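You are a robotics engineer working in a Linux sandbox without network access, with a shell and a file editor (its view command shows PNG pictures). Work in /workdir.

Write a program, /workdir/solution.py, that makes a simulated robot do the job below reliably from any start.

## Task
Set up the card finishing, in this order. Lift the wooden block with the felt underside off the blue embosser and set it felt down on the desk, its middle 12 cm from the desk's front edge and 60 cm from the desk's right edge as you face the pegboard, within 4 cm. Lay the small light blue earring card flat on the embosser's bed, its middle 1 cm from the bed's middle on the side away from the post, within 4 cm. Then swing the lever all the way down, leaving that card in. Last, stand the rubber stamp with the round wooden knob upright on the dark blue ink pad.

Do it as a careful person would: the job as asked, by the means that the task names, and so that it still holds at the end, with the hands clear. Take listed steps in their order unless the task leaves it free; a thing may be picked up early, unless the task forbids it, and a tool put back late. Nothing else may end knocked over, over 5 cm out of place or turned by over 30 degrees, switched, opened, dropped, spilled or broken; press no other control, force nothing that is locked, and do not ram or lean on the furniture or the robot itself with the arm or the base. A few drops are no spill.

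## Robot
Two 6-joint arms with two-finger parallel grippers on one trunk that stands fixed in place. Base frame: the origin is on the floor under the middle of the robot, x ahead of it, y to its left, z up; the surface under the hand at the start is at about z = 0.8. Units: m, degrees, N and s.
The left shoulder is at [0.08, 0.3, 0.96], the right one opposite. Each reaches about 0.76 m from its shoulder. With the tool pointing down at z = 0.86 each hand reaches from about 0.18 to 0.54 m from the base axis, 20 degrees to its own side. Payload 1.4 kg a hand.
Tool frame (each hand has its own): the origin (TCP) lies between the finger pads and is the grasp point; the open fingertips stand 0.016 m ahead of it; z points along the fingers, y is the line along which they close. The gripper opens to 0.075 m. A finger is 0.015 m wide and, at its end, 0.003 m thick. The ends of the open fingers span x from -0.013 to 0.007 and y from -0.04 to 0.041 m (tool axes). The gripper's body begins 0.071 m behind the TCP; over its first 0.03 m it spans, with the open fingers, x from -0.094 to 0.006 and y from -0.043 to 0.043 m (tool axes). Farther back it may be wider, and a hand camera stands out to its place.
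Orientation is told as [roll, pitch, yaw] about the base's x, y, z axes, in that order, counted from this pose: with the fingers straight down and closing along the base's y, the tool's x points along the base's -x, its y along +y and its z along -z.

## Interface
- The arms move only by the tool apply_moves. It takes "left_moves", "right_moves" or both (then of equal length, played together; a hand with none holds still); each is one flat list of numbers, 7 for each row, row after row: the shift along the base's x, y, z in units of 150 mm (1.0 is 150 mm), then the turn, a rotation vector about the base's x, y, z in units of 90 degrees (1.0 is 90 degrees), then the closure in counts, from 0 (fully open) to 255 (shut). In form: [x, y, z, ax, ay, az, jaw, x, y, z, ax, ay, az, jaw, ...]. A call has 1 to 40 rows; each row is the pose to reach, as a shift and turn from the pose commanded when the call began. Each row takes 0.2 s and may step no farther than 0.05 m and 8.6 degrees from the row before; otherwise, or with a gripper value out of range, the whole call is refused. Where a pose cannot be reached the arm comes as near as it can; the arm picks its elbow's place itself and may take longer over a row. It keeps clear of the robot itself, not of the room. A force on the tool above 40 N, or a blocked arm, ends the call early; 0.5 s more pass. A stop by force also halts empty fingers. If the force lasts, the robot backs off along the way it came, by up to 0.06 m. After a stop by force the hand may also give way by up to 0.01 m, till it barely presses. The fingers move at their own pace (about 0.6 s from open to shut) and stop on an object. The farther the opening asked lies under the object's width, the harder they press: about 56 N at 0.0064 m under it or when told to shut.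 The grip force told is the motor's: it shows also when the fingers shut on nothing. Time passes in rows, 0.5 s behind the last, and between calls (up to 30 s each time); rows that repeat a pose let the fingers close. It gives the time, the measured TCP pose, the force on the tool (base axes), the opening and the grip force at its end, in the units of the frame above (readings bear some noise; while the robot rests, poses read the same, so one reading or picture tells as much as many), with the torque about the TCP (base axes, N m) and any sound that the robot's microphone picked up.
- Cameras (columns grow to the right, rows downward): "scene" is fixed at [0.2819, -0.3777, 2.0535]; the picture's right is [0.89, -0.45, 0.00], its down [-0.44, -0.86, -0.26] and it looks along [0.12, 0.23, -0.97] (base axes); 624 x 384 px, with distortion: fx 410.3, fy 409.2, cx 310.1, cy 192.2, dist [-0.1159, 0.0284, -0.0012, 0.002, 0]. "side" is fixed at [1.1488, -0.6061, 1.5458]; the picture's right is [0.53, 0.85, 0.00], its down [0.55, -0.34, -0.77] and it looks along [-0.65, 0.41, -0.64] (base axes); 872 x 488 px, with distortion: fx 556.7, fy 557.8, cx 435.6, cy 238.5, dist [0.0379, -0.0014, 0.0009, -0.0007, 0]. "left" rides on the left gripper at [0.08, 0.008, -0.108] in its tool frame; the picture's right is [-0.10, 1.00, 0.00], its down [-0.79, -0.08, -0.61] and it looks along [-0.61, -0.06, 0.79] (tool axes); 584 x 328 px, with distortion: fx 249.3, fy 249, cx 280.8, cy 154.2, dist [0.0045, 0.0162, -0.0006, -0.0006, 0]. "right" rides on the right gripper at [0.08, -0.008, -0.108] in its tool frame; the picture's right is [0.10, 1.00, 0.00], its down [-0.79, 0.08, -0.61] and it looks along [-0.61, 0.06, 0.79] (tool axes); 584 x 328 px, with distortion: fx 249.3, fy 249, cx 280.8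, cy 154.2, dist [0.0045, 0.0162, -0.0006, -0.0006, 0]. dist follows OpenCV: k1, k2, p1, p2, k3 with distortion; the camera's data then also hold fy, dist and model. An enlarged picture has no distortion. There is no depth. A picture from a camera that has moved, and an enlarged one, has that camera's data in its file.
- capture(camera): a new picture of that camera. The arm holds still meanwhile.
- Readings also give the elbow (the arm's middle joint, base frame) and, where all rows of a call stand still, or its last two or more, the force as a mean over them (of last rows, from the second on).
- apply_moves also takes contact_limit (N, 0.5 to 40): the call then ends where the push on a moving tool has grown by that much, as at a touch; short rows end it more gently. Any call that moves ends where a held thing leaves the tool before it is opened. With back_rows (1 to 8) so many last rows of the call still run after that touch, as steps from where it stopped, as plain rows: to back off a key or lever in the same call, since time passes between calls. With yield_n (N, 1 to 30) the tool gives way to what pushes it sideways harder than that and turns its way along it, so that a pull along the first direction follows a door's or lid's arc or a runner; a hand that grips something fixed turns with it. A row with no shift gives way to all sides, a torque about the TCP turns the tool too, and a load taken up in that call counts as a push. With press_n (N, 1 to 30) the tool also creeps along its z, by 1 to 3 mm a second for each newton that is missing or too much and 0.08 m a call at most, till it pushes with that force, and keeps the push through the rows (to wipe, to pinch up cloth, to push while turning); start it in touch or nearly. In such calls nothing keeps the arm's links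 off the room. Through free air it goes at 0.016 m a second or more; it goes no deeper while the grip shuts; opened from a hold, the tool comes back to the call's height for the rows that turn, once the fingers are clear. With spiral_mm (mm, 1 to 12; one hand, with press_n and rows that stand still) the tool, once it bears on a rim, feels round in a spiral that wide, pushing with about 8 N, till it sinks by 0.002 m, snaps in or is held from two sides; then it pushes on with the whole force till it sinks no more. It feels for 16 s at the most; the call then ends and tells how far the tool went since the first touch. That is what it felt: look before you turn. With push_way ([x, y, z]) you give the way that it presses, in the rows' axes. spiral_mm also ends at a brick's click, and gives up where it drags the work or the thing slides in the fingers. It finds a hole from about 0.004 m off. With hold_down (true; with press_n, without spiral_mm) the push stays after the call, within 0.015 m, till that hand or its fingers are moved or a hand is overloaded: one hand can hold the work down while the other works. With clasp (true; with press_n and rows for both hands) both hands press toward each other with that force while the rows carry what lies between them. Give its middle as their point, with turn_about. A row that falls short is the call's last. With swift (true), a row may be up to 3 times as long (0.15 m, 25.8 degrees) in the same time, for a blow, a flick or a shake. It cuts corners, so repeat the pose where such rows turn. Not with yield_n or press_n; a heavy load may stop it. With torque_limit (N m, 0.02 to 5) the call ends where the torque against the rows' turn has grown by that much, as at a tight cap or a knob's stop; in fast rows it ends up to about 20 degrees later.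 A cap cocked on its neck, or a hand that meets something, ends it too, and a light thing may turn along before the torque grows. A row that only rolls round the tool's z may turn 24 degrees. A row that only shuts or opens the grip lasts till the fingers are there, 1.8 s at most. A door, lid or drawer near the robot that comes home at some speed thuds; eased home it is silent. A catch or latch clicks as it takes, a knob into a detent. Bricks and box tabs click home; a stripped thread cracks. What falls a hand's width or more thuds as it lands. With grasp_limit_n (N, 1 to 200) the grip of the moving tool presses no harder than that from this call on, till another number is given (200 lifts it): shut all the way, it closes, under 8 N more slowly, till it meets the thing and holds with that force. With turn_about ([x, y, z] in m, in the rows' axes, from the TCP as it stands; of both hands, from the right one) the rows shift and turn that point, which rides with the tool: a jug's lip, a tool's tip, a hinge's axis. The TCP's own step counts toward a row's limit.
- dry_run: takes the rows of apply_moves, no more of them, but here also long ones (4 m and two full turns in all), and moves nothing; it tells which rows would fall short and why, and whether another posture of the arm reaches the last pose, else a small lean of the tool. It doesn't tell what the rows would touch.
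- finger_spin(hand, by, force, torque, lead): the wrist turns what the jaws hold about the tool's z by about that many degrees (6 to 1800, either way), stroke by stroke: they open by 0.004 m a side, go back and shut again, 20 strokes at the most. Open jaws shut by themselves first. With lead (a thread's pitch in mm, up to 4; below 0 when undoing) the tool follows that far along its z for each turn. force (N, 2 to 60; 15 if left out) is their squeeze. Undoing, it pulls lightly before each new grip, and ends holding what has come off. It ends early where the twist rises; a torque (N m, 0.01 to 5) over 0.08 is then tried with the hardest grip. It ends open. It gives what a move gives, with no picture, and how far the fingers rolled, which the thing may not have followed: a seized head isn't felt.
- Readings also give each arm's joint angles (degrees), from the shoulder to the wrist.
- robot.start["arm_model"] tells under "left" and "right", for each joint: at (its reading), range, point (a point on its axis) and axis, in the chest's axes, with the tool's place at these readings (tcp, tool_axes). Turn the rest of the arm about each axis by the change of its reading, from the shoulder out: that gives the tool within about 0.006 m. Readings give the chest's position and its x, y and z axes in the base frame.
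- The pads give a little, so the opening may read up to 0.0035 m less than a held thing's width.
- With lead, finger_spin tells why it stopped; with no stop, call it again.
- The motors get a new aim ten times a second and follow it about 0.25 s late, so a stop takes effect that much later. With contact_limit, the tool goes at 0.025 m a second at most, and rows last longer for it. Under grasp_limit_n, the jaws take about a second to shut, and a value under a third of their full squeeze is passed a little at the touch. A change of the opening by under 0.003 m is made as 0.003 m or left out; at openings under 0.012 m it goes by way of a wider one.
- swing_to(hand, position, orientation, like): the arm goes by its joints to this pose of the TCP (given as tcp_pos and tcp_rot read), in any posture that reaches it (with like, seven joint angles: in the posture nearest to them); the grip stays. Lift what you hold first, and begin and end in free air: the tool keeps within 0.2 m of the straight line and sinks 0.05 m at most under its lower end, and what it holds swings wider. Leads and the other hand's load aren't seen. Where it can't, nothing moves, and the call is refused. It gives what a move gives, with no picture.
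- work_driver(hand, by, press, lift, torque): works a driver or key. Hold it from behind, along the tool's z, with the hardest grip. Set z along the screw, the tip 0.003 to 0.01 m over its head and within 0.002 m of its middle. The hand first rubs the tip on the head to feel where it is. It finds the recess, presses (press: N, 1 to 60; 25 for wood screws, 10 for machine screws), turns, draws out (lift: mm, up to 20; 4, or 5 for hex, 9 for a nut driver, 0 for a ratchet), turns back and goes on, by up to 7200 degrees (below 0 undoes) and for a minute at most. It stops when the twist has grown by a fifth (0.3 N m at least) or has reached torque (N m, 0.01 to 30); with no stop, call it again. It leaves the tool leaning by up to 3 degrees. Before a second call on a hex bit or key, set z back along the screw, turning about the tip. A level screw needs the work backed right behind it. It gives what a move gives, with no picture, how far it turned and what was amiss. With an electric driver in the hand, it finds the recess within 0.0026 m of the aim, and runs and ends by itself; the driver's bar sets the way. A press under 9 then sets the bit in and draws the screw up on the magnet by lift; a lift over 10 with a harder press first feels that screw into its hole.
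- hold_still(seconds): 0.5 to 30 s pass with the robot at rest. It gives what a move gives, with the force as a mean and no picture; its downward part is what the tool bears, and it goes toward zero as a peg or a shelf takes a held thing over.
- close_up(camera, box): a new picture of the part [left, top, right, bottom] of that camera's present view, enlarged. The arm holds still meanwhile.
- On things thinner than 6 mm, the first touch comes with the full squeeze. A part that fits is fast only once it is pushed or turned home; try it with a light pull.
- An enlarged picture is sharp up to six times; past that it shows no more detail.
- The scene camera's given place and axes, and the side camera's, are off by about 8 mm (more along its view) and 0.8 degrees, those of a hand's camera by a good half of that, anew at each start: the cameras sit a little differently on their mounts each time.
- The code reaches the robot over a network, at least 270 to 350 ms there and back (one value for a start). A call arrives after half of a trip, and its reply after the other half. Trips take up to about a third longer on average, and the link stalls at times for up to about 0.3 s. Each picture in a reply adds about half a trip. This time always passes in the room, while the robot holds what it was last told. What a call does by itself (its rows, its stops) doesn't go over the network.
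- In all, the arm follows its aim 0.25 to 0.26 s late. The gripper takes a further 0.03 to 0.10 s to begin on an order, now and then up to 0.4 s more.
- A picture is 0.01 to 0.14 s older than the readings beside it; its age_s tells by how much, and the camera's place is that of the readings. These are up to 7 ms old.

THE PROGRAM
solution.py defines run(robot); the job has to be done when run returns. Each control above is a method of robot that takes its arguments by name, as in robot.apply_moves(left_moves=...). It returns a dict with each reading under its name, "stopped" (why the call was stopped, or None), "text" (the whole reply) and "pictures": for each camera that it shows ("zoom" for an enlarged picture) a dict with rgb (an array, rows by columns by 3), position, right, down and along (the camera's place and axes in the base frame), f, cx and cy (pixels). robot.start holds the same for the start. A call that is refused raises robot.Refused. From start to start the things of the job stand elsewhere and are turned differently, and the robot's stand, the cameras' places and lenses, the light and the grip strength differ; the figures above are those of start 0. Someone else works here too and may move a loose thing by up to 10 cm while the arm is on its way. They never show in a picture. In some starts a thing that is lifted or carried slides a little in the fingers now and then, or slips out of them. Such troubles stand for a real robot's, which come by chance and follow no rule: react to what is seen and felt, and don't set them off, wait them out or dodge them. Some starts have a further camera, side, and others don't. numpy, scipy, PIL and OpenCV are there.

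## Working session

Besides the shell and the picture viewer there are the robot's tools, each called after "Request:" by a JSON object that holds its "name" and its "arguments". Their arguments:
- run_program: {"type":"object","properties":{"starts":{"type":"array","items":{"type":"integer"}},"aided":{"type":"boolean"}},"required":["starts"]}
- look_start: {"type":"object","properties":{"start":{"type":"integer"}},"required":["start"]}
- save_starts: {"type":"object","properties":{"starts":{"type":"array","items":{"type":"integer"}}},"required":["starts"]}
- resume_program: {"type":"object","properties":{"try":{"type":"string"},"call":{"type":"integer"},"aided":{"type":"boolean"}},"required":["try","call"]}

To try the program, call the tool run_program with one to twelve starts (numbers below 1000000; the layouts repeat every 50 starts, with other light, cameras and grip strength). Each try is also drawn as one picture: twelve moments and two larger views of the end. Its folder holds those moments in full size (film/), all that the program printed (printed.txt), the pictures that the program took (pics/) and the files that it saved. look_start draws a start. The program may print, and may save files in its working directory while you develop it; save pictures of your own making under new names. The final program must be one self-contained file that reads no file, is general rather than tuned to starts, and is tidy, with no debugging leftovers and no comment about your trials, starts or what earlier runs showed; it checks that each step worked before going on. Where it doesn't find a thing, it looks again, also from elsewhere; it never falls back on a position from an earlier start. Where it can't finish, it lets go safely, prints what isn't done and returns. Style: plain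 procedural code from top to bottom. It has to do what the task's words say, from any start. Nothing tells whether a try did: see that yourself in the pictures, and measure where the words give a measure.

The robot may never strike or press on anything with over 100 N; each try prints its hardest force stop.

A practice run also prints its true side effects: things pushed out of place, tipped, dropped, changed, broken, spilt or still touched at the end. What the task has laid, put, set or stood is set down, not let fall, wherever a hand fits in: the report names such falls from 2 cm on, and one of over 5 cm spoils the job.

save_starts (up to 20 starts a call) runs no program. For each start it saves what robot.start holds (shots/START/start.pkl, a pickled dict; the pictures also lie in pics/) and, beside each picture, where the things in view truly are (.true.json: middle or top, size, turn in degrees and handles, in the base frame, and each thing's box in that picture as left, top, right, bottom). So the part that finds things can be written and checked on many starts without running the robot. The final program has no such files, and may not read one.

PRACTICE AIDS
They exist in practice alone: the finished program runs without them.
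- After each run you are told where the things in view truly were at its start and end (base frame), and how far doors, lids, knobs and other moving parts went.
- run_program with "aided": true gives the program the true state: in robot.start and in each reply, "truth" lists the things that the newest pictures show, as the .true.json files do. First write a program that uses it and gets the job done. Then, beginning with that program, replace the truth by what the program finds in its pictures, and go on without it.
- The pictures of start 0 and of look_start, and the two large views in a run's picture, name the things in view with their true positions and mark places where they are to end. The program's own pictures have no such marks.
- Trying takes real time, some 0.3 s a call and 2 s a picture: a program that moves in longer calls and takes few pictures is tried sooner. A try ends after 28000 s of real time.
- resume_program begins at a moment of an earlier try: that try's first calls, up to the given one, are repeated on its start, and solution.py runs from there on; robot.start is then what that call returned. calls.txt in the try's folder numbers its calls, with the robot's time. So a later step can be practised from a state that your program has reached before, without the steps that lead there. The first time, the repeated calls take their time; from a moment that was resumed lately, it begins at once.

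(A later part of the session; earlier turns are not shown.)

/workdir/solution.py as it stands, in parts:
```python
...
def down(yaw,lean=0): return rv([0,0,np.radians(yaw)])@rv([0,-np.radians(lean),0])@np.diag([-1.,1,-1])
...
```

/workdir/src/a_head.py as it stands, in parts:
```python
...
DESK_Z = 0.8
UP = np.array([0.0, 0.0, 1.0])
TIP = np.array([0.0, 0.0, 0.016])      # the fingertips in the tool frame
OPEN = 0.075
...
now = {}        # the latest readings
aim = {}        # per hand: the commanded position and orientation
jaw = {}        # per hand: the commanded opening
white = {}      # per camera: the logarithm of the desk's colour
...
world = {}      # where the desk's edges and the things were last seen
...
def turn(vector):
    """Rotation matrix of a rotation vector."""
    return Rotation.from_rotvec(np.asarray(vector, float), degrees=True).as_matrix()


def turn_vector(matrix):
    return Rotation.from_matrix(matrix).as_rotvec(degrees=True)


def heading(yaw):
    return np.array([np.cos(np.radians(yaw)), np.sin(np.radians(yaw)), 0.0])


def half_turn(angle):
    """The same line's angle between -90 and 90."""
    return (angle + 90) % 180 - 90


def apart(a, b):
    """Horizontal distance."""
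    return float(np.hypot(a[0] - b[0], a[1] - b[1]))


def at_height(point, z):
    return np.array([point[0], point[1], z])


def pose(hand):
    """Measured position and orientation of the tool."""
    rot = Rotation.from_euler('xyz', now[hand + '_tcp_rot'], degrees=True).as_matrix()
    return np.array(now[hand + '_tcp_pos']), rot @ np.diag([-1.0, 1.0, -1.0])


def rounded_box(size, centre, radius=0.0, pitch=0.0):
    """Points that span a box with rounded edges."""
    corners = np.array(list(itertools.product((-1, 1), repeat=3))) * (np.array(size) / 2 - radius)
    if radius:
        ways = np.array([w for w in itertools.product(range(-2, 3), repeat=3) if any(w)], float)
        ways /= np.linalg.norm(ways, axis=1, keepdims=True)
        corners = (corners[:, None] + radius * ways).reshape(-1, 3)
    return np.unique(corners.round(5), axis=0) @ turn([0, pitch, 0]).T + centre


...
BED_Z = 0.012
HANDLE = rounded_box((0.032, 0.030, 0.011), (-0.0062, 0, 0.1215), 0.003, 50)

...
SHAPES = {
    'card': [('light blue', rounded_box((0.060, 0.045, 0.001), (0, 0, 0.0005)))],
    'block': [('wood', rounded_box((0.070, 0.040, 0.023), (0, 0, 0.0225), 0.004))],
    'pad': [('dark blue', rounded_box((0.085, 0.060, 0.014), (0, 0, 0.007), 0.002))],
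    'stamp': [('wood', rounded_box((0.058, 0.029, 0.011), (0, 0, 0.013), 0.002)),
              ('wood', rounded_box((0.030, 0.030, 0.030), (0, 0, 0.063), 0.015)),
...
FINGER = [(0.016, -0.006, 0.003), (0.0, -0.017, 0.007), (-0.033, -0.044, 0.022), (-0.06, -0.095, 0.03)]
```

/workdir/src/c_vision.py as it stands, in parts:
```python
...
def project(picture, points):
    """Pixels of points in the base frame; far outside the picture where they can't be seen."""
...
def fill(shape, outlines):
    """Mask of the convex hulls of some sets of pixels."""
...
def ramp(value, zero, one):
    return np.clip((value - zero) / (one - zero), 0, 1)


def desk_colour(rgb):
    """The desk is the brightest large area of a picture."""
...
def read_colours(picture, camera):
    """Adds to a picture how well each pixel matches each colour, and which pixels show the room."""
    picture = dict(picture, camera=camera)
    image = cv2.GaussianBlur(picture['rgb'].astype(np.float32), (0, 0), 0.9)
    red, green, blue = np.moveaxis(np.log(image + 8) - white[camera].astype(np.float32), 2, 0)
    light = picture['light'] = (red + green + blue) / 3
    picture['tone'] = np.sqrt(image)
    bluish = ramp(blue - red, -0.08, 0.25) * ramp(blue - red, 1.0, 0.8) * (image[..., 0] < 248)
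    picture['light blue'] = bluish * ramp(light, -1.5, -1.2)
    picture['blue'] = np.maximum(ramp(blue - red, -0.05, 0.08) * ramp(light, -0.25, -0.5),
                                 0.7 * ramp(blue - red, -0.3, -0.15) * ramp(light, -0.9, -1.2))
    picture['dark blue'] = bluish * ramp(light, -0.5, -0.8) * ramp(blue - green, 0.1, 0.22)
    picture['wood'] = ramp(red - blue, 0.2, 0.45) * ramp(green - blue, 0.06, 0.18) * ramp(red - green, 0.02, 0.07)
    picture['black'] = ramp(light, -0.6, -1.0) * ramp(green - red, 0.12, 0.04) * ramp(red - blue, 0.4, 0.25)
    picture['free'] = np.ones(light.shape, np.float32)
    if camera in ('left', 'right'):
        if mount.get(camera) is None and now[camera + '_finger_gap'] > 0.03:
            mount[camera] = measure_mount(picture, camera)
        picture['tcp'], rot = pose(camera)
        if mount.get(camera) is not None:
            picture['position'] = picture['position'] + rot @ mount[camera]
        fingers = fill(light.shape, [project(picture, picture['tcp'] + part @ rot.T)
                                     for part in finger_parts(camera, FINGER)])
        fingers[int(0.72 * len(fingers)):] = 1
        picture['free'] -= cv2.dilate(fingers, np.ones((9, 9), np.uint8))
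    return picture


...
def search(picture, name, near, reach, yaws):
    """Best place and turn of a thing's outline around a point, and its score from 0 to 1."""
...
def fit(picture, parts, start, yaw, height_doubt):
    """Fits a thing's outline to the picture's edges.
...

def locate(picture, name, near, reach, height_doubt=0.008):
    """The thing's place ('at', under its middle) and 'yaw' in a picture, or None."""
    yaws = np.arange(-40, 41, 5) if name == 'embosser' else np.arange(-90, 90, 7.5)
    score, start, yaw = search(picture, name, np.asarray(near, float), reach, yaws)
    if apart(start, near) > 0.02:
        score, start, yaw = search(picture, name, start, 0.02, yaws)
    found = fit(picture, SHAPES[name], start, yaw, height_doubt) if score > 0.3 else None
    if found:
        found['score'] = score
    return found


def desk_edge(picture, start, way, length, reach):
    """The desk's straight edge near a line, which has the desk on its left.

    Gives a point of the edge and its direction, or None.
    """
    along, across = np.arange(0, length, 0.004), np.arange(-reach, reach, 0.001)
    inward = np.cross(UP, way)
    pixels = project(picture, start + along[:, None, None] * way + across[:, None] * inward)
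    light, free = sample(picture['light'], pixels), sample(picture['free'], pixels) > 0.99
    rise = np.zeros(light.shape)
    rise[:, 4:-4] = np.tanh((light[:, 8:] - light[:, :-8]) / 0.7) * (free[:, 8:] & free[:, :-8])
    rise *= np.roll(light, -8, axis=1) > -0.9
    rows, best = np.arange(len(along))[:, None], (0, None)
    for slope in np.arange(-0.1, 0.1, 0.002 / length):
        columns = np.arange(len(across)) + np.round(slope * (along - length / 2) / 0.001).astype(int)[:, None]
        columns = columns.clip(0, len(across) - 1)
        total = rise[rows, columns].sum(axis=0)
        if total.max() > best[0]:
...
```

```bash
cd /workdir; python3 - <<'E'
s=open('src/a_head.py').read()
s=s.replace("return Rotation.from_rotvec(np.asarray(vector, float), degrees=True).as_matrix()","return cv2.Rodrigues(np.radians(np.asarray(vector, float)))[0]")
s=s.replace('''def rounded_box(''','''def down(yaw, lean=0):
    """Fingers down and leaning toward yaw; the camera looks that way too."""
    return turn([0, 0, yaw]) @ turn([0, -lean, 0]) @ np.diag([-1.0, 1.0, -1.0])


def sideways(yaw, dip):
    """Fingers toward yaw, dipping below the level, one above the other; the camera is on their left."""
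    return down(yaw, 90 - dip) @ turn([0, 0, 90])


def rounded_box(''')
s=s.replace("HANDLE = rounded_box((0.032, 0.030, 0.011), (-0.0062, 0, 0.1215), 0.003, 50)","""PIVOT = np.array([0.051, 0.0, 0.030])
HANDLE = rounded_box((0.033, 0.030, 0.0105), (-0.004, 0, 0.1215), 0.0035, 49)
RIDGE = HANDLE[HANDLE[:, 2].argmax()] * [1, 0, 1]
CARD_SPOT = np.array([-0.015, 0.0, BED_Z])      # 1 cm from the bed's middle, away from the post""")
s=s.rstrip()+'''

# What to keep clear of: boxes by their low and high corners, in each thing's frame.
BOXES = {
    'embosser': [((-0.065, -0.072, 0), (0.065, 0.072, BED_Z)), ((0.005, -0.02, 0.03), (0.065, 0.02, 0.09)),
                 ((-0.02, -0.016, 0.09), (0.04, 0.016, 0.138))],
    'block': [((-0.035, -0.02, 0), (0.035, 0.02, 0.034))],
    'pad': [((-0.043, -0.03, 0), (0.043, 0.03, 0.015))],
    'stamp': [((-0.031, -0.016, 0), (0.031, 0.016, 0.02)), ((-0.015, -0.015, 0.02), (0.015, 0.015, 0.078))],
}


'''
open('src/a_head.py','w').write(s)
s=open('src/c_vision.py').read()
s=s.replace("ramp(light, -0.5, -0.8) * ramp(blue - green, 0.1, 0.22)","ramp(light, -0.2, -0.5) * ramp(blue - green, 0.06, 0.18)")
a=s.index('def locate'); b=s.index('def desk_edge')
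s=s[:a]+'''def locate(picture, name, near, reach, height_doubt=0.008):
    """The thing's place ('at', under its middle) and 'yaw' in a picture, or None."""
    yaws = np.arange(-40, 41, 5) if name == 'embosser' else np.arange(-90, 90, 7.5)
    score, start, yaw = search(picture, name, np.asarray(near, float), reach, yaws)
    if apart(start, near) > 0.02:
        score, start, yaw = search(picture, name, start, 0.02, yaws)
    if score < 0.25:
        return None
    fits = [fit(picture, SHAPES[name], start, yaw + quarter, height_doubt)
            for quarter in ((0, 90) if name in ('card', 'pad') else (0,))]
    fits = [found for found in fits if found and found['agree'] > 0.55 and found['visible'] > 0.4]
    return max(fits, key=lambda found: found['agree'] * found['visible'], default=None)


def without(picture, *names):
    """The picture with some known things masked out."""
    outlines = [project(picture, placed(world[name], 1.1 * rounded_box(np.subtract(high, low), np.add(low, high) / 2)))
                for name in names if world.get(name) for low, high in BOXES[name]]
    return dict(picture, free=picture['free'] * (1 - fill(picture['free'].shape, outlines)))


def levelled(picture, found):
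    """A hand's picture with the tilt taken out that the fit of a thing has shown."""
    back = turn([*found['tilt'], 0]).T
    return dict(picture, position=picture['tcp'] + back @ (picture['position'] - picture['tcp']),
                **{axis: back @ picture[axis] for axis in ('right', 'down', 'along')})


'''+s[b:]
open('src/c_vision.py','w').write(s)
s=open('src/a_head.py').read()
s=s.replace('''def pose(hand):''','''def placed(thing, points):
    """Points of a thing's own frame in the base frame."""
    return thing['at'] + points @ turn([0, 0, thing['yaw']]).T


def pose(hand):''')
open('src/a_head.py','w').write(s)
E
cat > src/b_motion.py <<'E'
# ---------------------------------------------------------------- the arms

STIFFNESS = np.array([60, 85, 1, 80, 10.5, 10, 10])         # N m a radian
FRICTION = np.array([0.2, 0.8, 0, 0.5, 0.3, 0.3, 0.5])      # how far each joint trails its command


def call(control, **arguments):
    reply = getattr(robot, control)(**arguments)
    now.update(reply)
    return reply


def joints(hand):
    return np.array(now[hand + '_joint angles'], float)


def chain(hand, angles):
    """The tool's position and orientation at these joint angles, and each joint's axis and a point on it."""
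    model = robot.start['arm_model'][hand]
    rot, origin = np.transpose(robot.start['chest axes']), np.array(robot.start['chest position'])
    axes, points = [], []
    for axis, point, change in zip(np.array(model['axis']), np.array(model['point']), angles - model['at']):
        axes.append(rot @ axis)
        points.append(origin + rot @ point)
        step = turn(axis * change)
        origin, rot = origin + rot @ (point - step @ point), rot @ step
    return origin + rot @ model['tcp'], rot @ np.transpose(model['tool_axes']), np.array(axes), np.array(points)


def solve(hand, position, rot):
    """Joint angles for a pose, and the least room that a joint has left (below 0: out of reach)."""
    model = robot.start['arm_model'][hand]
    low, high = np.transpose(model['range'])
    angles = np.array([bearing(hand, position) * np.sign(model['axis'][0][2]), 30, 0, 90, 30, 90, 0], float)
    for _ in range(60):
        reached, turned, axes, points = chain(hand, angles)
        miss = np.r_[position - reached, 0.2 * np.radians(turn_vector(rot @ turned.T))]
        if np.linalg.norm(miss) < 1e-4:
            return angles, min(angles[3] - 20, np.minimum(angles - low, high - angles)[high > low].min())
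        jacobian = np.c_[np.cross(axes, reached - points), 0.2 * axes].T
        step = np.degrees(jacobian.T @ np.linalg.solve(jacobian @ jacobian.T + 1e-5 * np.eye(6), miss))
        angles = np.clip(angles + step * min(1, 25 / np.abs(step).max()), low, high)
    return angles, -1


def shoulder(hand):
    return np.add(robot.start['chest position'], robot.start['arm_model'][hand]['point'][0])


def bearing(hand, point):
    """The direction from the shoulder to a point."""
    x, y = point[:2] - shoulder(hand)[:2]
    return np.degrees(np.arctan2(y, x))


def play(hand, path, hold=3, **options):
    """Sends the tool along a list of poses and keeps track of the commanded pose."""
    path = list(path) + [path[-1]] * hold
    closure = round(255 * (1 - jaw[hand] / OPEN))
    while path:
        position, rot = aim[hand]
        rows = []
        while path and len(rows) < 40 and np.linalg.norm(turn_vector(path[0][1] @ rot.T)) < 160:
            aim[hand] = path.pop(0)
            rows.append([*(aim[hand][0] - position) / 0.15, *turn_vector(aim[hand][1] @ rot.T) / 90, closure])
        try:
            reply = call('apply_moves', **{hand + '_moves': [float(v) for row in rows for v in row]}, **options)
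        except robot.Refused:
            aim[hand] = position, rot
            raise
        if reply['stopped']:
            aim[hand] = pose(hand)
            raise RuntimeError(reply['stopped'])


def eased(count):
    return (1 - np.cos(np.pi * np.arange(1, count + 1) / count)) / 2


def line(hand, position, rot, step):
    """Rows from the commanded pose straight to another, gently started and ended."""
    start, start_rot = aim[hand]
    rotation = turn_vector(rot @ start_rot.T)
    count = int(1.6 * max(np.linalg.norm(position - start) / step, np.linalg.norm(rotation) / 8)) + 1
    return [(start + share * (position - start), turn(share * rotation) @ start_rot) for share in eased(count)]


def move(hand, position, rot, step=0.03, within=None):
    """Goes straight to a pose, leading each joint by its friction; with within, till the reading is that near."""
    goal, room = solve(hand, position, rot)
    if room == -1:
        raise RuntimeError('a pose is out of reach')
    for attempt in range(4):
        way = np.sign(goal - joints(hand)) * (np.abs(goal - joints(hand)) > 0.12)
        lead = way * FRICTION
        if attempt:
            trail = solve(hand, *aim[hand])[0] - joints(hand)
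            lead = np.where(way == 0, trail, way * np.maximum(FRICTION, way * trail))
        play(hand, line(hand, *chain(hand, goal + lead)[:2], step))
        if within is None or np.linalg.norm(pose(hand)[0] - position) < within:
            return


def swing(hand, position, rot):
    """A long move through free air by the joints, never dipping under the straight line."""
    start, (goal, room) = solve(hand, *aim[hand])[0], solve(hand, position, rot)
    if room == -1:
        raise RuntimeError('a pose is out of reach')
    for count in itertools.count(3, 2):
        path = [aim[hand]]
        for share in eased(count):
            point, turned = chain(hand, start + share * (goal - start))[:2]
            path.append((at_height(point, max(point[2], (1 - share) * aim[hand][0][2] + share * position[2])), turned))
        if all(np.linalg.norm(b[0] - a[0]) < 0.045 and np.linalg.norm(turn_vector(b[1] @ a[1].T)) < 8.3
               for a, b in zip(path, path[1:])):
            return play(hand, path[1:])


def grip(hand, opening, force=200):
    jaw[hand] = opening
    play(hand, [aim[hand]], hold=0, grasp_limit_n=force)


def holds(hand, width):
    return abs(now[hand + '_finger_gap'] - width) < 0.007 and now[hand + '_gripper_force'] > 4


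def set_down(hand, position, rot):
    """Lowers what the hand holds till it stands, then takes the push off."""
    for depth in (0.01, 0.02, 0.03):
        move(hand, position - depth * UP, rot, step=0.005)
        if pose(hand)[0][2] > position[2] - depth + 0.006:
            return play(hand, line(hand, *pose(hand), 0.005))
    raise RuntimeError('nothing took the weight')


def box_distance(points, names):
    """Distance of points from the named things, below 0 inside them."""
    least = np.full(points.shape[:-1], 1.0)
    for name in names:
        if world.get(name):
            local = (points - world[name]['at']) @ turn([0, 0, world[name]['yaw']])
            for low, high in BOXES[name]:
                out = np.maximum(low - local, local - high)
                least = np.minimum(least, np.linalg.norm(np.maximum(out, 0), axis=-1) + np.minimum(out.max(axis=-1), 0))
    return least


def hand_points(opening):
    """Points all over the fingers, the gripper's body and its camera, in the tool frame."""
    heights, backs, thicknesses = np.array(FINGER)[::-1].T
    points = [(x, side * (opening / 2 + y), z) for z in np.linspace(-0.06, 0.005, 6) for side in (-1, 1)
              for x in np.linspace(np.interp(z, heights, backs), 0.006, 4)
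              for y in (0, np.interp(z, heights, thicknesses))]
    points += itertools.product(np.linspace(-0.094, 0.006, 6), np.linspace(-0.05, 0.05, 6), (-0.07, -0.1))
    points += itertools.product(np.linspace(0.03, 0.105, 4), (-0.025, 0, 0.025), (-0.097, -0.135))
    return np.array(points)


def choose(hand, points, orientations, opening, avoid, back=0.08):
    """The first orientation in which the hand reaches the points, also from farther back, clear of things."""
    body = hand_points(opening)
    for rot in orientations:
        stations = [point - distance * rot[:, 2] for point in points for distance in (0, back)]
        if (all(box_distance(station + body @ rot.T, avoid).min() > 0.006 for station in stations)
                and all(solve(hand, station, rot)[1] > 5 for station in stations)):
            return rot
    raise RuntimeError('no way to get the hand there')


def rise(hand, height):
    """Draws the hand back along its fingers, then up."""
    position, rot = pose(hand)
    if position[2] < height - 0.01:
        back = position - rot[:, 2] * min(0.06, (height - position[2]) / max(-rot[2, 2], 0.1))
        move(hand, back, rot, step=0.02)
        if back[2] < height - 0.01 and solve(hand, at_height(back, height), rot)[1] > 0:
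            move(hand, at_height(back, height), rot)


def travel(hand, position, rot):
    """Gets the empty hand to a pose above the desk, over whatever stands in the way."""
    body = hand_points(OPEN)
    here = pose(hand)
    low = min(here[0][2], position[2])
    for height in (low, max(low, DESK_Z + 0.12), max(low, DESK_Z + 0.2)):
        stations = [here] + [(at_height(p, max(p[2], height)), r) for p, r in (here, (position, rot))] + [(position, rot)]
        angles = [solve(hand, *station)[0] for station in stations]
        swept = np.array([point + body @ turned.T for a, b in zip(angles, angles[1:])
                          for point, turned, _, _ in (chain(hand, a + s * (b - a)) for s in np.linspace(0, 1, 12))])
        if swept[12:24, :, 2].min() > DESK_Z + 0.02 and box_distance(swept[12:24], BOXES).min() > 0.03:
            break
    for station in angles[1:]:
        if np.abs(station - joints(hand)).max() > 3 or station is angles[-1]:
            swing(hand, *chain(hand, station)[:2])


def park(hand):
    """Takes the arm beside the robot, out of the fixed camera's way."""
    yaw = 80 * np.sign(shoulder(hand)[1])
    place = at_height(shoulder(hand) + 0.3 * heading(yaw), DESK_Z + 0.2)
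    if apart(pose(hand)[0], place) > 0.03:
        rise(hand, DESK_Z + 0.13)
        travel(hand, place, down(yaw, 10))


def way_round(start, goal, avoid, margin):
    """The point to head for on the desk so as to get from start to goal past the named things."""
    edge = front_x(start[1])
    vias = [at_height((edge + x, y), DESK_Z) for x in np.arange(0.045, 0.27, 0.01)
            for y in np.arange(min(start[1], goal[1]) - 0.08, max(start[1], goal[1]) + 0.08, 0.01)]
    vias = np.array([at_height(goal, DESK_Z)] + [via for via in vias if apart(via, start) > 0.03])
    cost = 0.02 * (np.arange(len(vias)) > 0)
    for end in (start, goal):
        legs = at_height(end, DESK_Z) - vias
        crowding = np.maximum(margin - box_distance(vias + np.linspace(0, 1, 40)[:, None, None] * legs, avoid), 0)
        cost += np.linalg.norm(legs, axis=1) * (1 + 400 * crowding.mean(axis=0))
    return at_height(vias[cost.argmin()], goal[2])


E
cat > src/d_task.py <<'E'
# ---------------------------------------------------------------- finding things

def capture(camera):
    return read_colours(call('capture', camera=camera)['pictures'][camera], camera)


def front_x(y):
    point, way = world['front']
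    return point[0] + (y - point[1]) * way[0] / way[1]


def read_layout():
    """Finds the desk's edges and the things in the fixed camera's last picture."""
    picture = dict(world['scene'], position=world['scene']['position'] + world['shift'])
    front = desk_edge(picture, np.array([0.3, 0.6, DESK_Z]), heading(-90), 1.3, 0.2)
    if front is None:
        raise RuntimeError("the desk's front edge is not in sight")
    world['front'] = front
    world['right'] = desk_edge(picture, np.array([front_x(-0.85) + 0.02, -0.85, DESK_Z]),
                               np.cross(UP, front[1]), 0.35, 0.3) or world.get('right')
    middle = np.array([front_x(0) + 0.19, 0, DESK_Z])
    world['embosser'] = locate(picture, 'embosser', middle, (0.16, 0.4))
    if world['embosser'] is None:
        raise RuntimeError('the embosser is not in sight')
    world['pad'] = locate(without(picture, 'embosser'), 'pad', middle, (0.19, 0.55))
    block = locate(picture, 'block', placed(world['embosser'], BED_Z * UP), 0.08)
    if block is None or box_distance(block['at'], ['embosser']) > 0.005:
        block = locate(picture, 'block', middle - [0, 0.2, 0], (0.17, 0.25))
    world['block'] = block
    world['stamp'] = locate(without(picture, 'block'), 'stamp', middle + [0, 0.2, 0], (0.17, 0.3))
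    world['card'] = locate(without(picture, 'embosser', 'pad'), 'card', middle - [0.02, 0.25, 0], (0.18, 0.45))


def survey():
    for hand in ('left', 'right'):
        park(hand)
    world['scene'] = capture('scene')
    read_layout()


def known(name):
    if not world.get(name):
        raise RuntimeError(f'the {name} is not in sight')
    return world[name]


def look(hand, name, reach=0.12, height_doubt=0.008):
    """Finds a thing with the hand's camera, near where it was last seen."""
    picture = capture(hand)
    masked = without(picture, 'embosser', 'pad') if name == 'card' else picture
    world[name] = locate(masked, name, known(name)['at'], reach, height_doubt)
    return known(name), picture


def close_in(hand, name, grasp_pose, back=0.08):
    """Looks at a thing from behind its grasp pose till the hand stands in line with it; gives that pose."""
    position, rot = grasp_pose(known(name))
    travel(hand, position - back * rot[:, 2], rot)
    for distance in (0.6 * back, None, None, None):
        position, rot = grasp_pose(look(hand, name)[0])
        here, turned = pose(hand)
        aside = np.linalg.norm(np.cross(position - here, rot[:, 2]))
        if distance is None and aside < 0.012 and np.linalg.norm(turn_vector(rot @ turned.T)) < 8:
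            return position, rot
        if aside > 0.025:
            rise(hand, here[2] + 0.03)
            travel(hand, position - back * rot[:, 2], rot)
        else:
            move(hand, position - 0.6 * back * rot[:, 2], rot)
    raise RuntimeError(f'the {name} does not hold still')


def begin():
    """First look round; lines the fixed camera up with the right hand's."""
    survey()
    seen = world['embosser']['at']
    rot = choose('right', [seen + [-0.07, -0.08, 0.1]], [down(50, lean) for lean in (15, 25, 35)], OPEN, BOXES, 0.05)
    travel('right', seen + [-0.07, -0.08, 0.1] - 0.05 * rot[:, 2], rot)
    world['shift'] = world['shift'] + (look('right', 'embosser', 0.06)[0]['at'] - seen) * [1, 1, 0]
    read_layout()
    for y in (-0.6, -0.68):
        if not world['right']:
            travel('right', np.array([front_x(y) + 0.03, y, DESK_Z + 0.2]), down(-50, 10))
            world['right'] = desk_edge(capture('right'), np.array([front_x(y) + 0.02, -0.88, DESK_Z]),
                                       np.cross(UP, world['front'][1]), 0.3, 0.2)
    if not world['right']:
        raise RuntimeError("the desk's right edge is not in sight")


# ---------------------------------------------------------------- the block

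def block_goal():
    """12 cm from the desk's front edge and 60 cm from its right edge."""
    point, way = world['front']
    return point + way * (way @ (world['right'][0] - point) - 0.6) + 0.12 * np.cross(UP, way)


def block_grasp(block):
    yaw = half_turn(block['yaw'] - 60) + 60
    centre = block['at'] + 0.027 * UP
    rot = choose('right', [centre], [down(yaw + flip, lean) for flip in (0, -180) for lean in (45, 30, 55, 15, 0)],
                 0.065, ['embosser', 'stamp'])
    return centre + 0.007 * rot[:, 0] * [1, 1, 0], rot


def move_block():
    hand, goal = 'right', block_goal()
    if apart(known('block')['at'], goal) < 0.02:
        return
    if world['card'] and apart(world['card']['at'], goal) < 0.085:
        slide_card_near_edge()
        survey()
    grip(hand, 0.065)
    position, rot = close_in(hand, 'block', block_grasp)
    move(hand, position, rot, step=0.01, within=0.005)
    grip(hand, 0, force=30)
    if not holds(hand, 0.039):
        raise RuntimeError('the fingers missed the block')
    offset = pose(hand)[0] - world['block']['at']
    twist = next((twist for twist in (0, 30, -30, 60, -60, 90, -90)
                  if solve(hand, goal + offset, turn([0, 0, twist]) @ rot)[1] > 5), 0)
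    target, target_rot = goal + turn([0, 0, twist]) @ offset, turn([0, 0, twist]) @ rot
    lifted = pose(hand)[0] + 0.014 * UP
    move(hand, lifted, rot, step=0.006, within=0.005)
    via = way_round(lifted, target, ['pad', 'stamp'], 0.055)
    move(hand, at_height(via, lifted[2]), target_rot, step=0.02)
    move(hand, target + 0.014 * UP, target_rot, step=0.015, within=0.005)
    set_down(hand, target, target_rot)
    grip(hand, 0.065)
    world['block'] = dict(at=goal, yaw=world['block']['yaw'] + twist)
    survey()
    if apart(known('block')['at'], block_goal()) > 0.025:
        raise RuntimeError('the block is not at its place')


# ---------------------------------------------------------------- the card

PINCH_Y = -0.57     # beside the robot, where the right hand has room in front of the desk


def pad_on(point, rot):
    """The TCP that brings the lowest spot of the shut fingertips to a point."""
    return point - rot @ (TIP + [0.002, 0, 0])


def drag(hand, point, shift, rot, within):
    """Presses the shut fingertips lightly on a point of the card and draws it along."""
    press = dict(hold=0, press_n=3, push_way=[0, 0, -1])
    move(hand, pad_on(point, rot) + 0.008 * UP, rot, step=0.012, within=0.004)
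    start_aim = aim[hand][0]
    try:
        play(hand, [aim[hand]] * 8, **press)
        start = fingertip(hand)
        if abs(start[2] - point[2]) > 0.015:
            raise RuntimeError('the fingertips did not land on the card')
        for gain in (1, 0.7, 0.7, 0.7, 0.7, 0.7, 0.7):
            left = (start + shift - fingertip(hand)) * [1, 1, 0]
            if np.linalg.norm(left) < within:
                break
            play(hand, line(hand, aim[hand][0] + gain * left, aim[hand][1], 0.015), **press)
        slack = start_aim + (fingertip(hand) - start) * [1, 1, 0]
        play(hand, line(hand, slack + 0.006 * UP, aim[hand][1], 0.015), hold=0)
    finally:
        play(hand, line(hand, aim[hand][0] + 0.07 * UP, aim[hand][1], 0.02), hold=0)
        # Pressing has shifted the commanded pose by an unknown amount; this sets it anew.
        call('swing_to', hand=hand, position=now[hand + '_tcp_pos'], orientation=now[hand + '_tcp_rot'],
             like=now[hand + '_joint angles'])
        aim[hand] = pose(hand)


def fingertip(hand):
    position, rot = pose(hand)
    return position + rot @ TIP


def slide_card_near_edge():
    """The card is too thin to be picked off the desk, so it is first slid to the front edge."""
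    hand = 'right'
    grip(hand, 0)
    for _ in range(12):
        card = known('card')['at']
        goal = np.array([front_x(PINCH_Y) + 0.05, PINCH_Y, card[2]])
        if abs(card[1] - goal[1]) < 0.035 and card[0] < goal[0] + 0.025:
            return
        yaws = (0, -30, 30, 60, 90) if card[1] > -0.4 else (-45, 0)
        ahead = card + np.clip(way_round(card, goal, BOXES, 0.055) - card, -0.2, 0.2)
        rot = choose(hand, [card + 0.016 * UP, ahead + 0.016 * UP],
                     [down(yaw, lean) for yaw in yaws for lean in range(0, 60, 8)], 0, ['embosser', 'stamp'])
        travel(hand, pad_on(card, rot) - 0.06 * rot[:, 2], rot)
        seen = look(hand, 'card')[0]['at']
        if apart(seen, card) > 0.03:
            continue
        shift = ahead - at_height(seen, ahead[2])
        drag(hand, seen - 0.006 * shift / np.linalg.norm(shift), shift, rot, 0.012)
        world['card']['at'] = seen + shift
    raise RuntimeError('the card does not follow the fingers')


def slide_card_over_edge():
    """Slides the card till a part of it juts out; gives how far inside the edge its middle lies."""
    hand = 'right'
    rot = down(-90)
    for _ in range(6):
        near = known('card')['at']
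        travel(hand, np.array([max(near[0], front_x(near[1]) + 0.05), near[1] - 0.01, DESK_Z + 0.08]), rot)
        card, picture = look(hand, 'card')
        if abs(card['at'][1] - PINCH_Y) > 0.06:
            raise RuntimeError('the card has been moved')
        edge = desk_edge(levelled(picture, card), np.array([front_x(card['at'][1]), card['at'][1] + 0.04, card['at'][2]]),
                         heading(-90), 0.2, 0.045)
        if edge is None:
            raise RuntimeError("the desk's edge is not in sight")
        inward = np.cross(UP, edge[1])
        inside = (card['at'] - edge[0]) @ inward
        extent = ((placed(card, SHAPES['card'][0][1]) - card['at']) @ inward).max()
        wanted = np.clip(extent - 0.019, 0.006, 0.011)
        if inside < wanted + 0.0035:
            return inside
        shift = -inward * (inside - wanted if inside < 0.06 else inside - 0.035)
        drag(hand, card['at'] + 0.009 * inward, shift, rot, 0.002)
        card['at'] = card['at'] + shift
    raise RuntimeError('the card does not come over the edge')


def pinch_card(inside):
    """Takes the jutting part by its faces; gives the card's corners in the tool frame."""
    hand, rot = 'right', sideways(10, 12)
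    grip(hand, 0.036)
    travel(hand, known('card')['at'] + [-0.04, 0, 0.11], rot)
    for height in (0.075, None):
        card, picture = look(hand, 'card', 0.07, 0.02)
        corners = placed(card, SHAPES['card'][0][1])
        jut = np.maximum(card['at'][0] - inside - corners[:, 0], 0) + 1e-6
        target = np.array([card['at'][0] - inside - 0.017, np.average(corners[:, 1], weights=jut), card['at'][2] + 0.006])
        if height:
            rot = turn([*np.clip(card['tilt'], -7, 7), 0]) @ rot
            move(hand, target + [-0.015, 0, height], rot)
    move(hand, target + [-0.04, 0, 0.045], rot)
    move(hand, target - 0.035 * heading(10), rot, step=0.012, within=0.004)
    move(hand, target, rot, step=0.006, within=0.003)
    grip(hand, 0, force=20)
    level = turn([0, 0, 10]) @ sideways(0, 0)
    held = (corners - at_height(pose(hand)[0], card['at'][2])) @ level
    move(hand, target + [0.005, 0, 0.018], rot, step=0.006)
    move(hand, target + [0.06, 0, 0.035], sideways(10, 25), step=0.012)
    if not holds(hand, 0):
        raise RuntimeError('the fingers missed the card')
    return held


def put_card_on_bed(held):
    hand, dip = 'right', 30
    length = held[:, 2].max()
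    spot = placed(world['embosser'], CARD_SPOT)
    carry_z = DESK_Z + 0.028 + length * np.sin(np.radians(45))
    block = known('block')['at']
    move(hand, np.array([front_x(PINCH_Y) + 0.14, PINCH_Y + 0.04, carry_z]), sideways(-5, 45), step=0.02)
    move(hand, np.array([block[0] + 0.07, block[1] - 0.05, carry_z]), sideways(15, 45), step=0.025)
    yaw = world['embosser']['yaw'] + 42
    move(hand, at_height(spot + [-0.035, -0.09, 0], carry_z + 0.005), sideways(yaw, 38), step=0.02)
    embosser, _ = look(hand, 'embosser')
    level = turn([*embosser['tilt'], 0])
    flat = held.mean(axis=0) @ sideways(yaw, 0).T
    far_end = placed(embosser, CARD_SPOT) - flat + length * heading(yaw)
    rot = sideways(yaw, dip)
    target = far_end - length * rot[:, 2]
    move(hand, target - 0.03 * heading(yaw) + 0.012 * UP, level @ rot, step=0.012)
    move(hand, target + 0.008 * UP, level @ rot, step=0.008, within=0.004)
    move(hand, target - 0.002 * UP, level @ rot, step=0.004)
    if not holds(hand, 0):
        raise RuntimeError('the card slipped out of the fingers')
    grip(hand, 0.022)
    tip = fingertip(hand)
    steep = level @ sideways(yaw, 55)
    move(hand, tip - 0.028 * heading(yaw) + 0.003 * UP - steep @ TIP, steep, step=0.004)
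    world['card'] = dict(at=placed(embosser, CARD_SPOT), yaw=0)
    rise(hand, DESK_Z + 0.11)


def lay_card():
    slide_card_near_edge()
    put_card_on_bed(pinch_card(slide_card_over_edge()))
    capture('right')


# ---------------------------------------------------------------- the lever

def over_handle(hand, tip, yaw):
    """An orientation with the fingers closing along the lever, as upright as the reach allows."""
    side = np.sign(shoulder(hand)[1])
    across = bearing(hand, tip + [0, 0.047 * side, 0])
    yaw = side * min(side * yaw + 90, side * across + 110)
    for lean in range(0, 45):
        rot = turn(lean * heading(across - 90)) @ down(yaw)
        angles, room = solve(hand, tip - rot @ TIP, rot)
        if room > 0 and angles[3] > 32:
            return rot
    raise RuntimeError('the lever is out of reach')


def push(hand, tip, rot, force):
    """Commands the arm so far beyond a pose that its soft joints push there with this force."""
    angles = solve(hand, tip - rot @ TIP, rot)[0]
    _, _, axes, points = chain(hand, angles)
    bend = np.degrees(np.cross(axes, tip - points) @ force / STIFFNESS)
    play(hand, line(hand, *chain(hand, angles + bend)[:2], 0.012), hold=1)


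def swing_lever():
    """Two fingertips astride the handle's ridge push nearly straight down, so the embosser can't slide."""
    ridge = placed(known('embosser'), RIDGE)
    hand = 'left' if ridge[1] > 0.02 else 'right'
    park('right' if hand == 'left' else 'left')
    grip(hand, 0.009)
    rot = over_handle(hand, ridge + 0.05 * UP, world['embosser']['yaw'])
    travel(hand, ridge + 0.05 * UP - rot @ TIP, rot)
    for height in (0.02, 0.012, -0.004):
        embosser, _ = look(hand, 'embosser', 0.12 if height > 0.015 else 0.02)
        ridge = placed(embosser, RIDGE)
        rot = over_handle(hand, ridge + 0.02 * UP, embosser['yaw'])
        move(hand, ridge + height * UP - rot @ TIP, rot, step=0.008, within=0.002 if height > 0 else None)
    capture(hand)
    pivot, axis = placed(embosser, PIVOT), heading(embosser['yaw'] - 90)
    arm = fingertip(hand) - pivot
    force, angle, stalls = 4, 0, 0

    def push_on(force, angle):
        tip = pivot + turn(np.clip(angle, 0, 50) * axis) @ arm
        slant = np.interp(angle, (0, 45), (5, -8))
        push(hand, tip, over_handle(hand, tip + 0.02 * UP, embosser['yaw']), -force * turn(-slant * axis) @ UP)
        offset = fingertip(hand) - pivot
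        angle = np.degrees(np.arctan2(np.cross(arm, offset) @ axis, arm @ offset))
        return angle, np.linalg.norm(offset - turn(angle * axis) @ arm)

    for i in range(45):
        before, (angle, astray) = angle, push_on(force, angle)
        if i % 5 == 4: capture(hand)
        stalls = stalls + 1 if angle - before < 1.0 else 0
        if astray > 0.025 or angle > 58 or force > 36 or (stalls >= 3 and angle > 38):
            break
        force += 2 if angle - before < 2.5 else 0
    capture(hand)
    while force > -2:
        force -= 3
        angle, _ = push_on(force, angle)
    rise(hand, pose(hand)[0][2] + 0.05)


# ---------------------------------------------------------------- the stamp

def stamp_plan(stamp):
    """An orientation to take the knob in, and the twist that lines the stamp up with the pad."""
    knob, over_pad = stamp['at'] + KNOB_Z * UP, at_height(known('pad')['at'], DESK_Z + PAD_Z + KNOB_Z)
    twist = half_turn(world['pad']['yaw'] - stamp['yaw'])
    middle = (bearing('left', knob) + bearing('left', over_pad) - twist) / 2
    for lean, change in itertools.product(range(10, 55, 8), (0, 20, -20, 40, -40)):
        try:
            rot = choose('left', [knob], [down(middle + change, lean)], 0.055, ['embosser'])
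            choose('left', [over_pad], [turn([0, 0, twist]) @ rot], 0.055, ['embosser'])
            return rot, twist
        except RuntimeError:
            continue
    raise RuntimeError('no way to carry the stamp to the pad')


KNOB_Z, PAD_Z = 0.061, 0.015


def stand_stamp():
    hand = 'left'
    survey()
    grip(hand, 0.055)
    position, rot = close_in(hand, 'stamp', lambda stamp: (stamp['at'] + KNOB_Z * UP, stamp_plan(stamp)[0]))
    move(hand, position, rot, step=0.01, within=0.004)
    grip(hand, 0, force=30)
    if not holds(hand, 0.029):
        raise RuntimeError('the fingers missed the stamp')
    stamp, pad = world['stamp'], world['pad']
    offset = rot.T @ (pose(hand)[0] - stamp['at'])
    carry_z = pose(hand)[0][2] - stamp['at'][2] + DESK_Z + PAD_Z + 0.014
    move(hand, at_height(pose(hand)[0], carry_z), rot, step=0.008)
    for _ in range(3):
        target_rot = turn([0, 0, half_turn(pad['yaw'] - stamp['yaw'])]) @ rot
        here = pose(hand)[0]
        via = way_round(here, at_height(pad['at'], carry_z), ['embosser'], 0.04)
        if apart(via, pad['at']) > 0.05:
            move(hand, via, turn(turn_vector(target_rot @ rot.T) / 2) @ rot, step=0.02)
            here = via
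        expected = pad['at']
        move(hand, at_height(expected + 0.05 * (here - expected) / max(apart(here, expected), 0.05), carry_z), target_rot, step=0.02)
        world['stamp'] = dict(at=pose(hand)[0] - target_rot @ offset, yaw=pad['yaw'])
        pad, _ = look(hand, 'pad')
        if apart(pad['at'], expected) < 0.04:
            break
    target = pad['at'] + PAD_Z * UP + target_rot @ offset
    move(hand, target + 0.012 * UP, target_rot, step=0.012, within=0.003)
    set_down(hand, target, target_rot)
    grip(hand, 0.055)
    move(hand, pose(hand)[0] - 0.06 * target_rot[:, 2], target_rot, step=0.012)
    world['stamp'] = dict(at=pad['at'] + PAD_Z * UP, yaw=pad['yaw'])
    look(hand, 'stamp')


# ---------------------------------------------------------------- the job

def set_up(given):
    global robot
    robot = given
    for state in (now, aim, jaw, white, mount, world):
        state.clear()
    now.update(robot.start)
    world['shift'] = np.zeros(3)
    for hand in ('left', 'right'):
        aim[hand], jaw[hand] = pose(hand), OPEN
    for camera, picture in robot.start['pictures'].items():
        white[camera] = desk_colour(picture['rgb'])
        read_colours(picture, camera)


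def run(given):
    set_up(given)
    for step in (begin, move_block, lay_card, swing_lever, stand_stamp):
        step()
    survey()
E
cat > dev/wrap.py <<'E'


# ================= dev wrapper
import pickle, time, traceback, os
np.set_printoptions(precision=4, suppress=True, linewidth=220)
LOG=[]; TR={}; _f=open('log.txt','w'); STATE=[]
def P(*a): print(*a,file=_f,flush=True)
NAMES={'card':'earring card','block':'felt wiping block','pad':'ink pad','stamp':'rubber stamp','embosser':'card embosser'}
def mm(v): return '['+' '.join('%.0f'%(x*1e3) for x in v)+']'
def tru(n):
    t=TR.get(NAMES[n]); return '' if not t else '%s%s y%.0f t%s'%(n,mm(t['centre']),t['yaw'],t.get('tilt'))
_call=call
def call(control,**k):
    o=_call(control,**k); TR.update({t['name']:t for t in o.get('truth') or []})
    LOG.append((control,k,o))
    if o.get('stopped'): P('#%d STOPPED'%(len(LOG)-1),o['stopped'])
    if 'pictures' in o and o['pictures']: k['tag']=CUR[0]; k['mount']=dict(mount); k['world']={a:b for a,b in world.items() if a!='scene'}
    return o
CUR=['']
def _wrap(name,after,before=None):
    f=globals()[name]
    def g(*a,**k):
        if before: before(*a,**k)
        r=f(*a,**k)
        if after: after(r,*a,**k)
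        return r
    globals()[name]=g
def _mv(r,hand,position,rot,*a,**k):
    p,R=pose(hand); P(' #%d move'%(len(LOG)-1),mm(position),'err',mm(p-position),'%.0f'%np.linalg.norm(turn_vector(R@rot.T)),'*' if k.get('within') else '', tru(HELD[0]) if HELD[0] and now[hand+'_gripper_force']>4 else '')
HELD=['']
def _loc(r,picture,name,near,*a,**k):
    t=TR.get(NAMES[name]); e=''
    if t and r: e='err '+mm(r['at']-np.r_[t['centre'][:2],t['foot_top_z'][0]])+' yaw %.0f'%half_turn(r['yaw']-t['yaw']-(90 if name in('card','embosser') else 0))
    if picture['camera']!='scene' or not r or r['agree']<.7 or (t and apart(r['at'],t['centre'])>.035): P(' #%d %s sees %s'%(len(LOG)-1,picture['camera'],name),'NONE' if not r else '%s y%.0f tilt %.0f %.0f a%.2f v%.2f %s'%(mm(r['at']),r['yaw'],*r['tilt'],r['agree'],r['visible'],e))
    LOG[-1][1].setdefault('found',[]).append((name,r,np.array(near)))
def _step(n):
    def b(*a,**k):
        CUR[0]=n; P('== %s #%d t=%.0f'%(n,len(LOG)-1,now['clock']),*[x for x in a if np.isscalar(x)]); HELD[0]={'move_block':'block','pinch_card':'card','put_card_on_bed':'card','stand_stamp':'stamp'}.get(n,'')
        STATE.append((n,len(LOG)-1,pickle.dumps(dict(aim=aim,jaw=jaw,white=white,mount=mount,world={a:b for a,b in world.items() if a!='scene'},args=a))))
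    return b
_wrap('move',_mv); _wrap('locate',_loc)
_wrap('grip',lambda r,h,o,**k:P(' #%d grip %.3f ->'%(len(LOG)-1,o),now[h+'_finger_gap'],now[h+'_gripper_force'],tru(HELD[0]) if HELD[0] else ''))
_wrap('drag',lambda r,h,p,s,*a:P(' #%d drag'%(len(LOG)-1),mm(p),mm(s),tru('card')))
_wrap('travel',lambda r,h,p,R:P(' #%d travel'%(len(LOG)-1),h,mm(p),'err',mm(pose(h)[0]-p),'q',np.round(joints(h)).astype(int)))
def _push(r,h,tip,rot,f):
    t=TR.get('embosser lever',{}); P('  #%d push %.0f'%(len(LOG)-1,np.linalg.norm(f)*-np.sign(f[2])),'tip',mm(fingertip(h)),'off',mm(fingertip(h)-tip),'true',t.get('now'),mm(t.get('pivot',[0,0])[:2]),'F',np.round(now[h+'_contact_force']).astype(int),'dq',np.round(solve(h,*aim[h])[0]-joints(h)).astype(int)[[0,1,3,4,5]])
_wrap('push',_push)
for n in [n for n in ('begin','move_block','slide_card_near_edge','slide_card_over_edge','pinch_card','put_card_on_bed','swing_lever','stand_stamp','let_go','nudge_card','raise_stamp') if n in globals()]: _wrap(n,None,_step(n))
_run=run
def run(given):
    LOG.append(('start',{},given.start)); TR.update({t['name']:t for t in given.start.get('truth') or []})
    try:
        if 'RESUME' in globals():
            src,n,steps=RESUME; global robot
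            D=pickle.load(open('/workdir/runs/%s/state.pkl'%src,'rb')); s=[x for x in D['state'] if x[1]==n][0]; s=pickle.loads(s[2])
            robot=given; now.update(given.start)
            for k in('arm_model','chest position','chest axes'): given.start[k]=D['start'][k]
            for k in('aim','jaw','white','mount','world'): globals()[k].update(s[k])
            ARGS=s['args']; exec(steps,globals(),{'ARGS':ARGS})
        elif 'ONLY' in globals():
            set_up(given); exec(ONLY,globals())
        else: _run(given)
    except Exception: P(traceback.format_exc()[-600:]); print('FAILED')
    finally:
        P('END t=%.0f'%now['clock'],*[tru(n) for n in NAMES])
        pickle.dump(dict(state=STATE,start={k:given.start[k] for k in('arm_model','chest position','chest axes')}),open('state.pkl','wb'))
        for c,k,o in LOG:
            for p in (o.get('pictures') or {}).values(): p['rgb']=cv2.imencode('.png',p['rgb'])[1]
        pickle.dump(LOG,open('log.pkl','wb'))
E
cat > build.sh <<'E'
#!/bin/bash
cd /workdir; cat src/a_head.py src/b_motion.py src/c_vision.py src/d_task.py > solution.py
if [ "$1" != final ]; then cat dev/wrap.py >> solution.py; echo "$1" >> solution.py; fi
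python3 -c "import ast;ast.parse(open('solution.py').read())"
E
chmod +x build.sh; ./build.sh; python3 - <<'E'
import pickle,numpy as np
exec(open('/workdir/solution.py').read().split('# ================= dev')[0])
class R: pass
r=R(); r.start=pickle.load(open('/workdir/shots/2/start.pkl','rb')); set_up(r)
import sys; sys.path.insert(0,'dev'); import lib0
print(np.abs(sideways(10,12)-lib0.side(10,12,1)).max(), r.start['arm_model']['left']['axis'])
for h in('left','right'):
    y=80*np.sign(shoulder(h)[1]); print(solve(h,at_height(shoulder(h)+.3*heading(y),1.),down(y,10)), solve(h,*pose(h))[0]-joints(h))
world['scene']=read_colours(r.start['pictures']['scene'],'scene'); read_layout(); print(block_goal(),{k:v['at'].round(3) for k,v in world.items() if k in SHAPES and v})
E
```

```text
1.1102230246251565e-16 [[0.0, 0.0, -1.0], [-0.0042, 1.0, 0.0], [0.0, 0.0, 0.0], [-0.0042, 1.0, 0.0], [-0.0042, 1.0, 0.0], [0.9999, 0.0042, -0.0117], [0.0117, -0.0053, 0.9999]]
(array([-79.9912,   6.5941,   0.    ,  92.1625,  71.2442,  90.0043,   0.0071]), np.float64(16.755805569895614)) [ 0.0041 -0.0056  0.     -0.051   0.0565  0.0065  0.0025]
(array([-79.996 ,   6.5932,   0.    ,  92.1695,  71.2379,  90.0068,   0.0001]), np.float64(16.76211558542191)) [-0.0137  0.0432  0.     -0.0046  0.0611  0.009  -0.0175]
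[ 0.3903 -0.1907  0.8   ] {'embosser': array([0.499, 0.058, 0.8  ]), 'pad': array([0.358, 0.144, 0.8  ]), 'block': array([0.477, 0.013, 0.812]), 'stamp': array([0.525, 0.302, 0.8  ]), 'card': array([ 0.508, -0.066,  0.8  ])}
```

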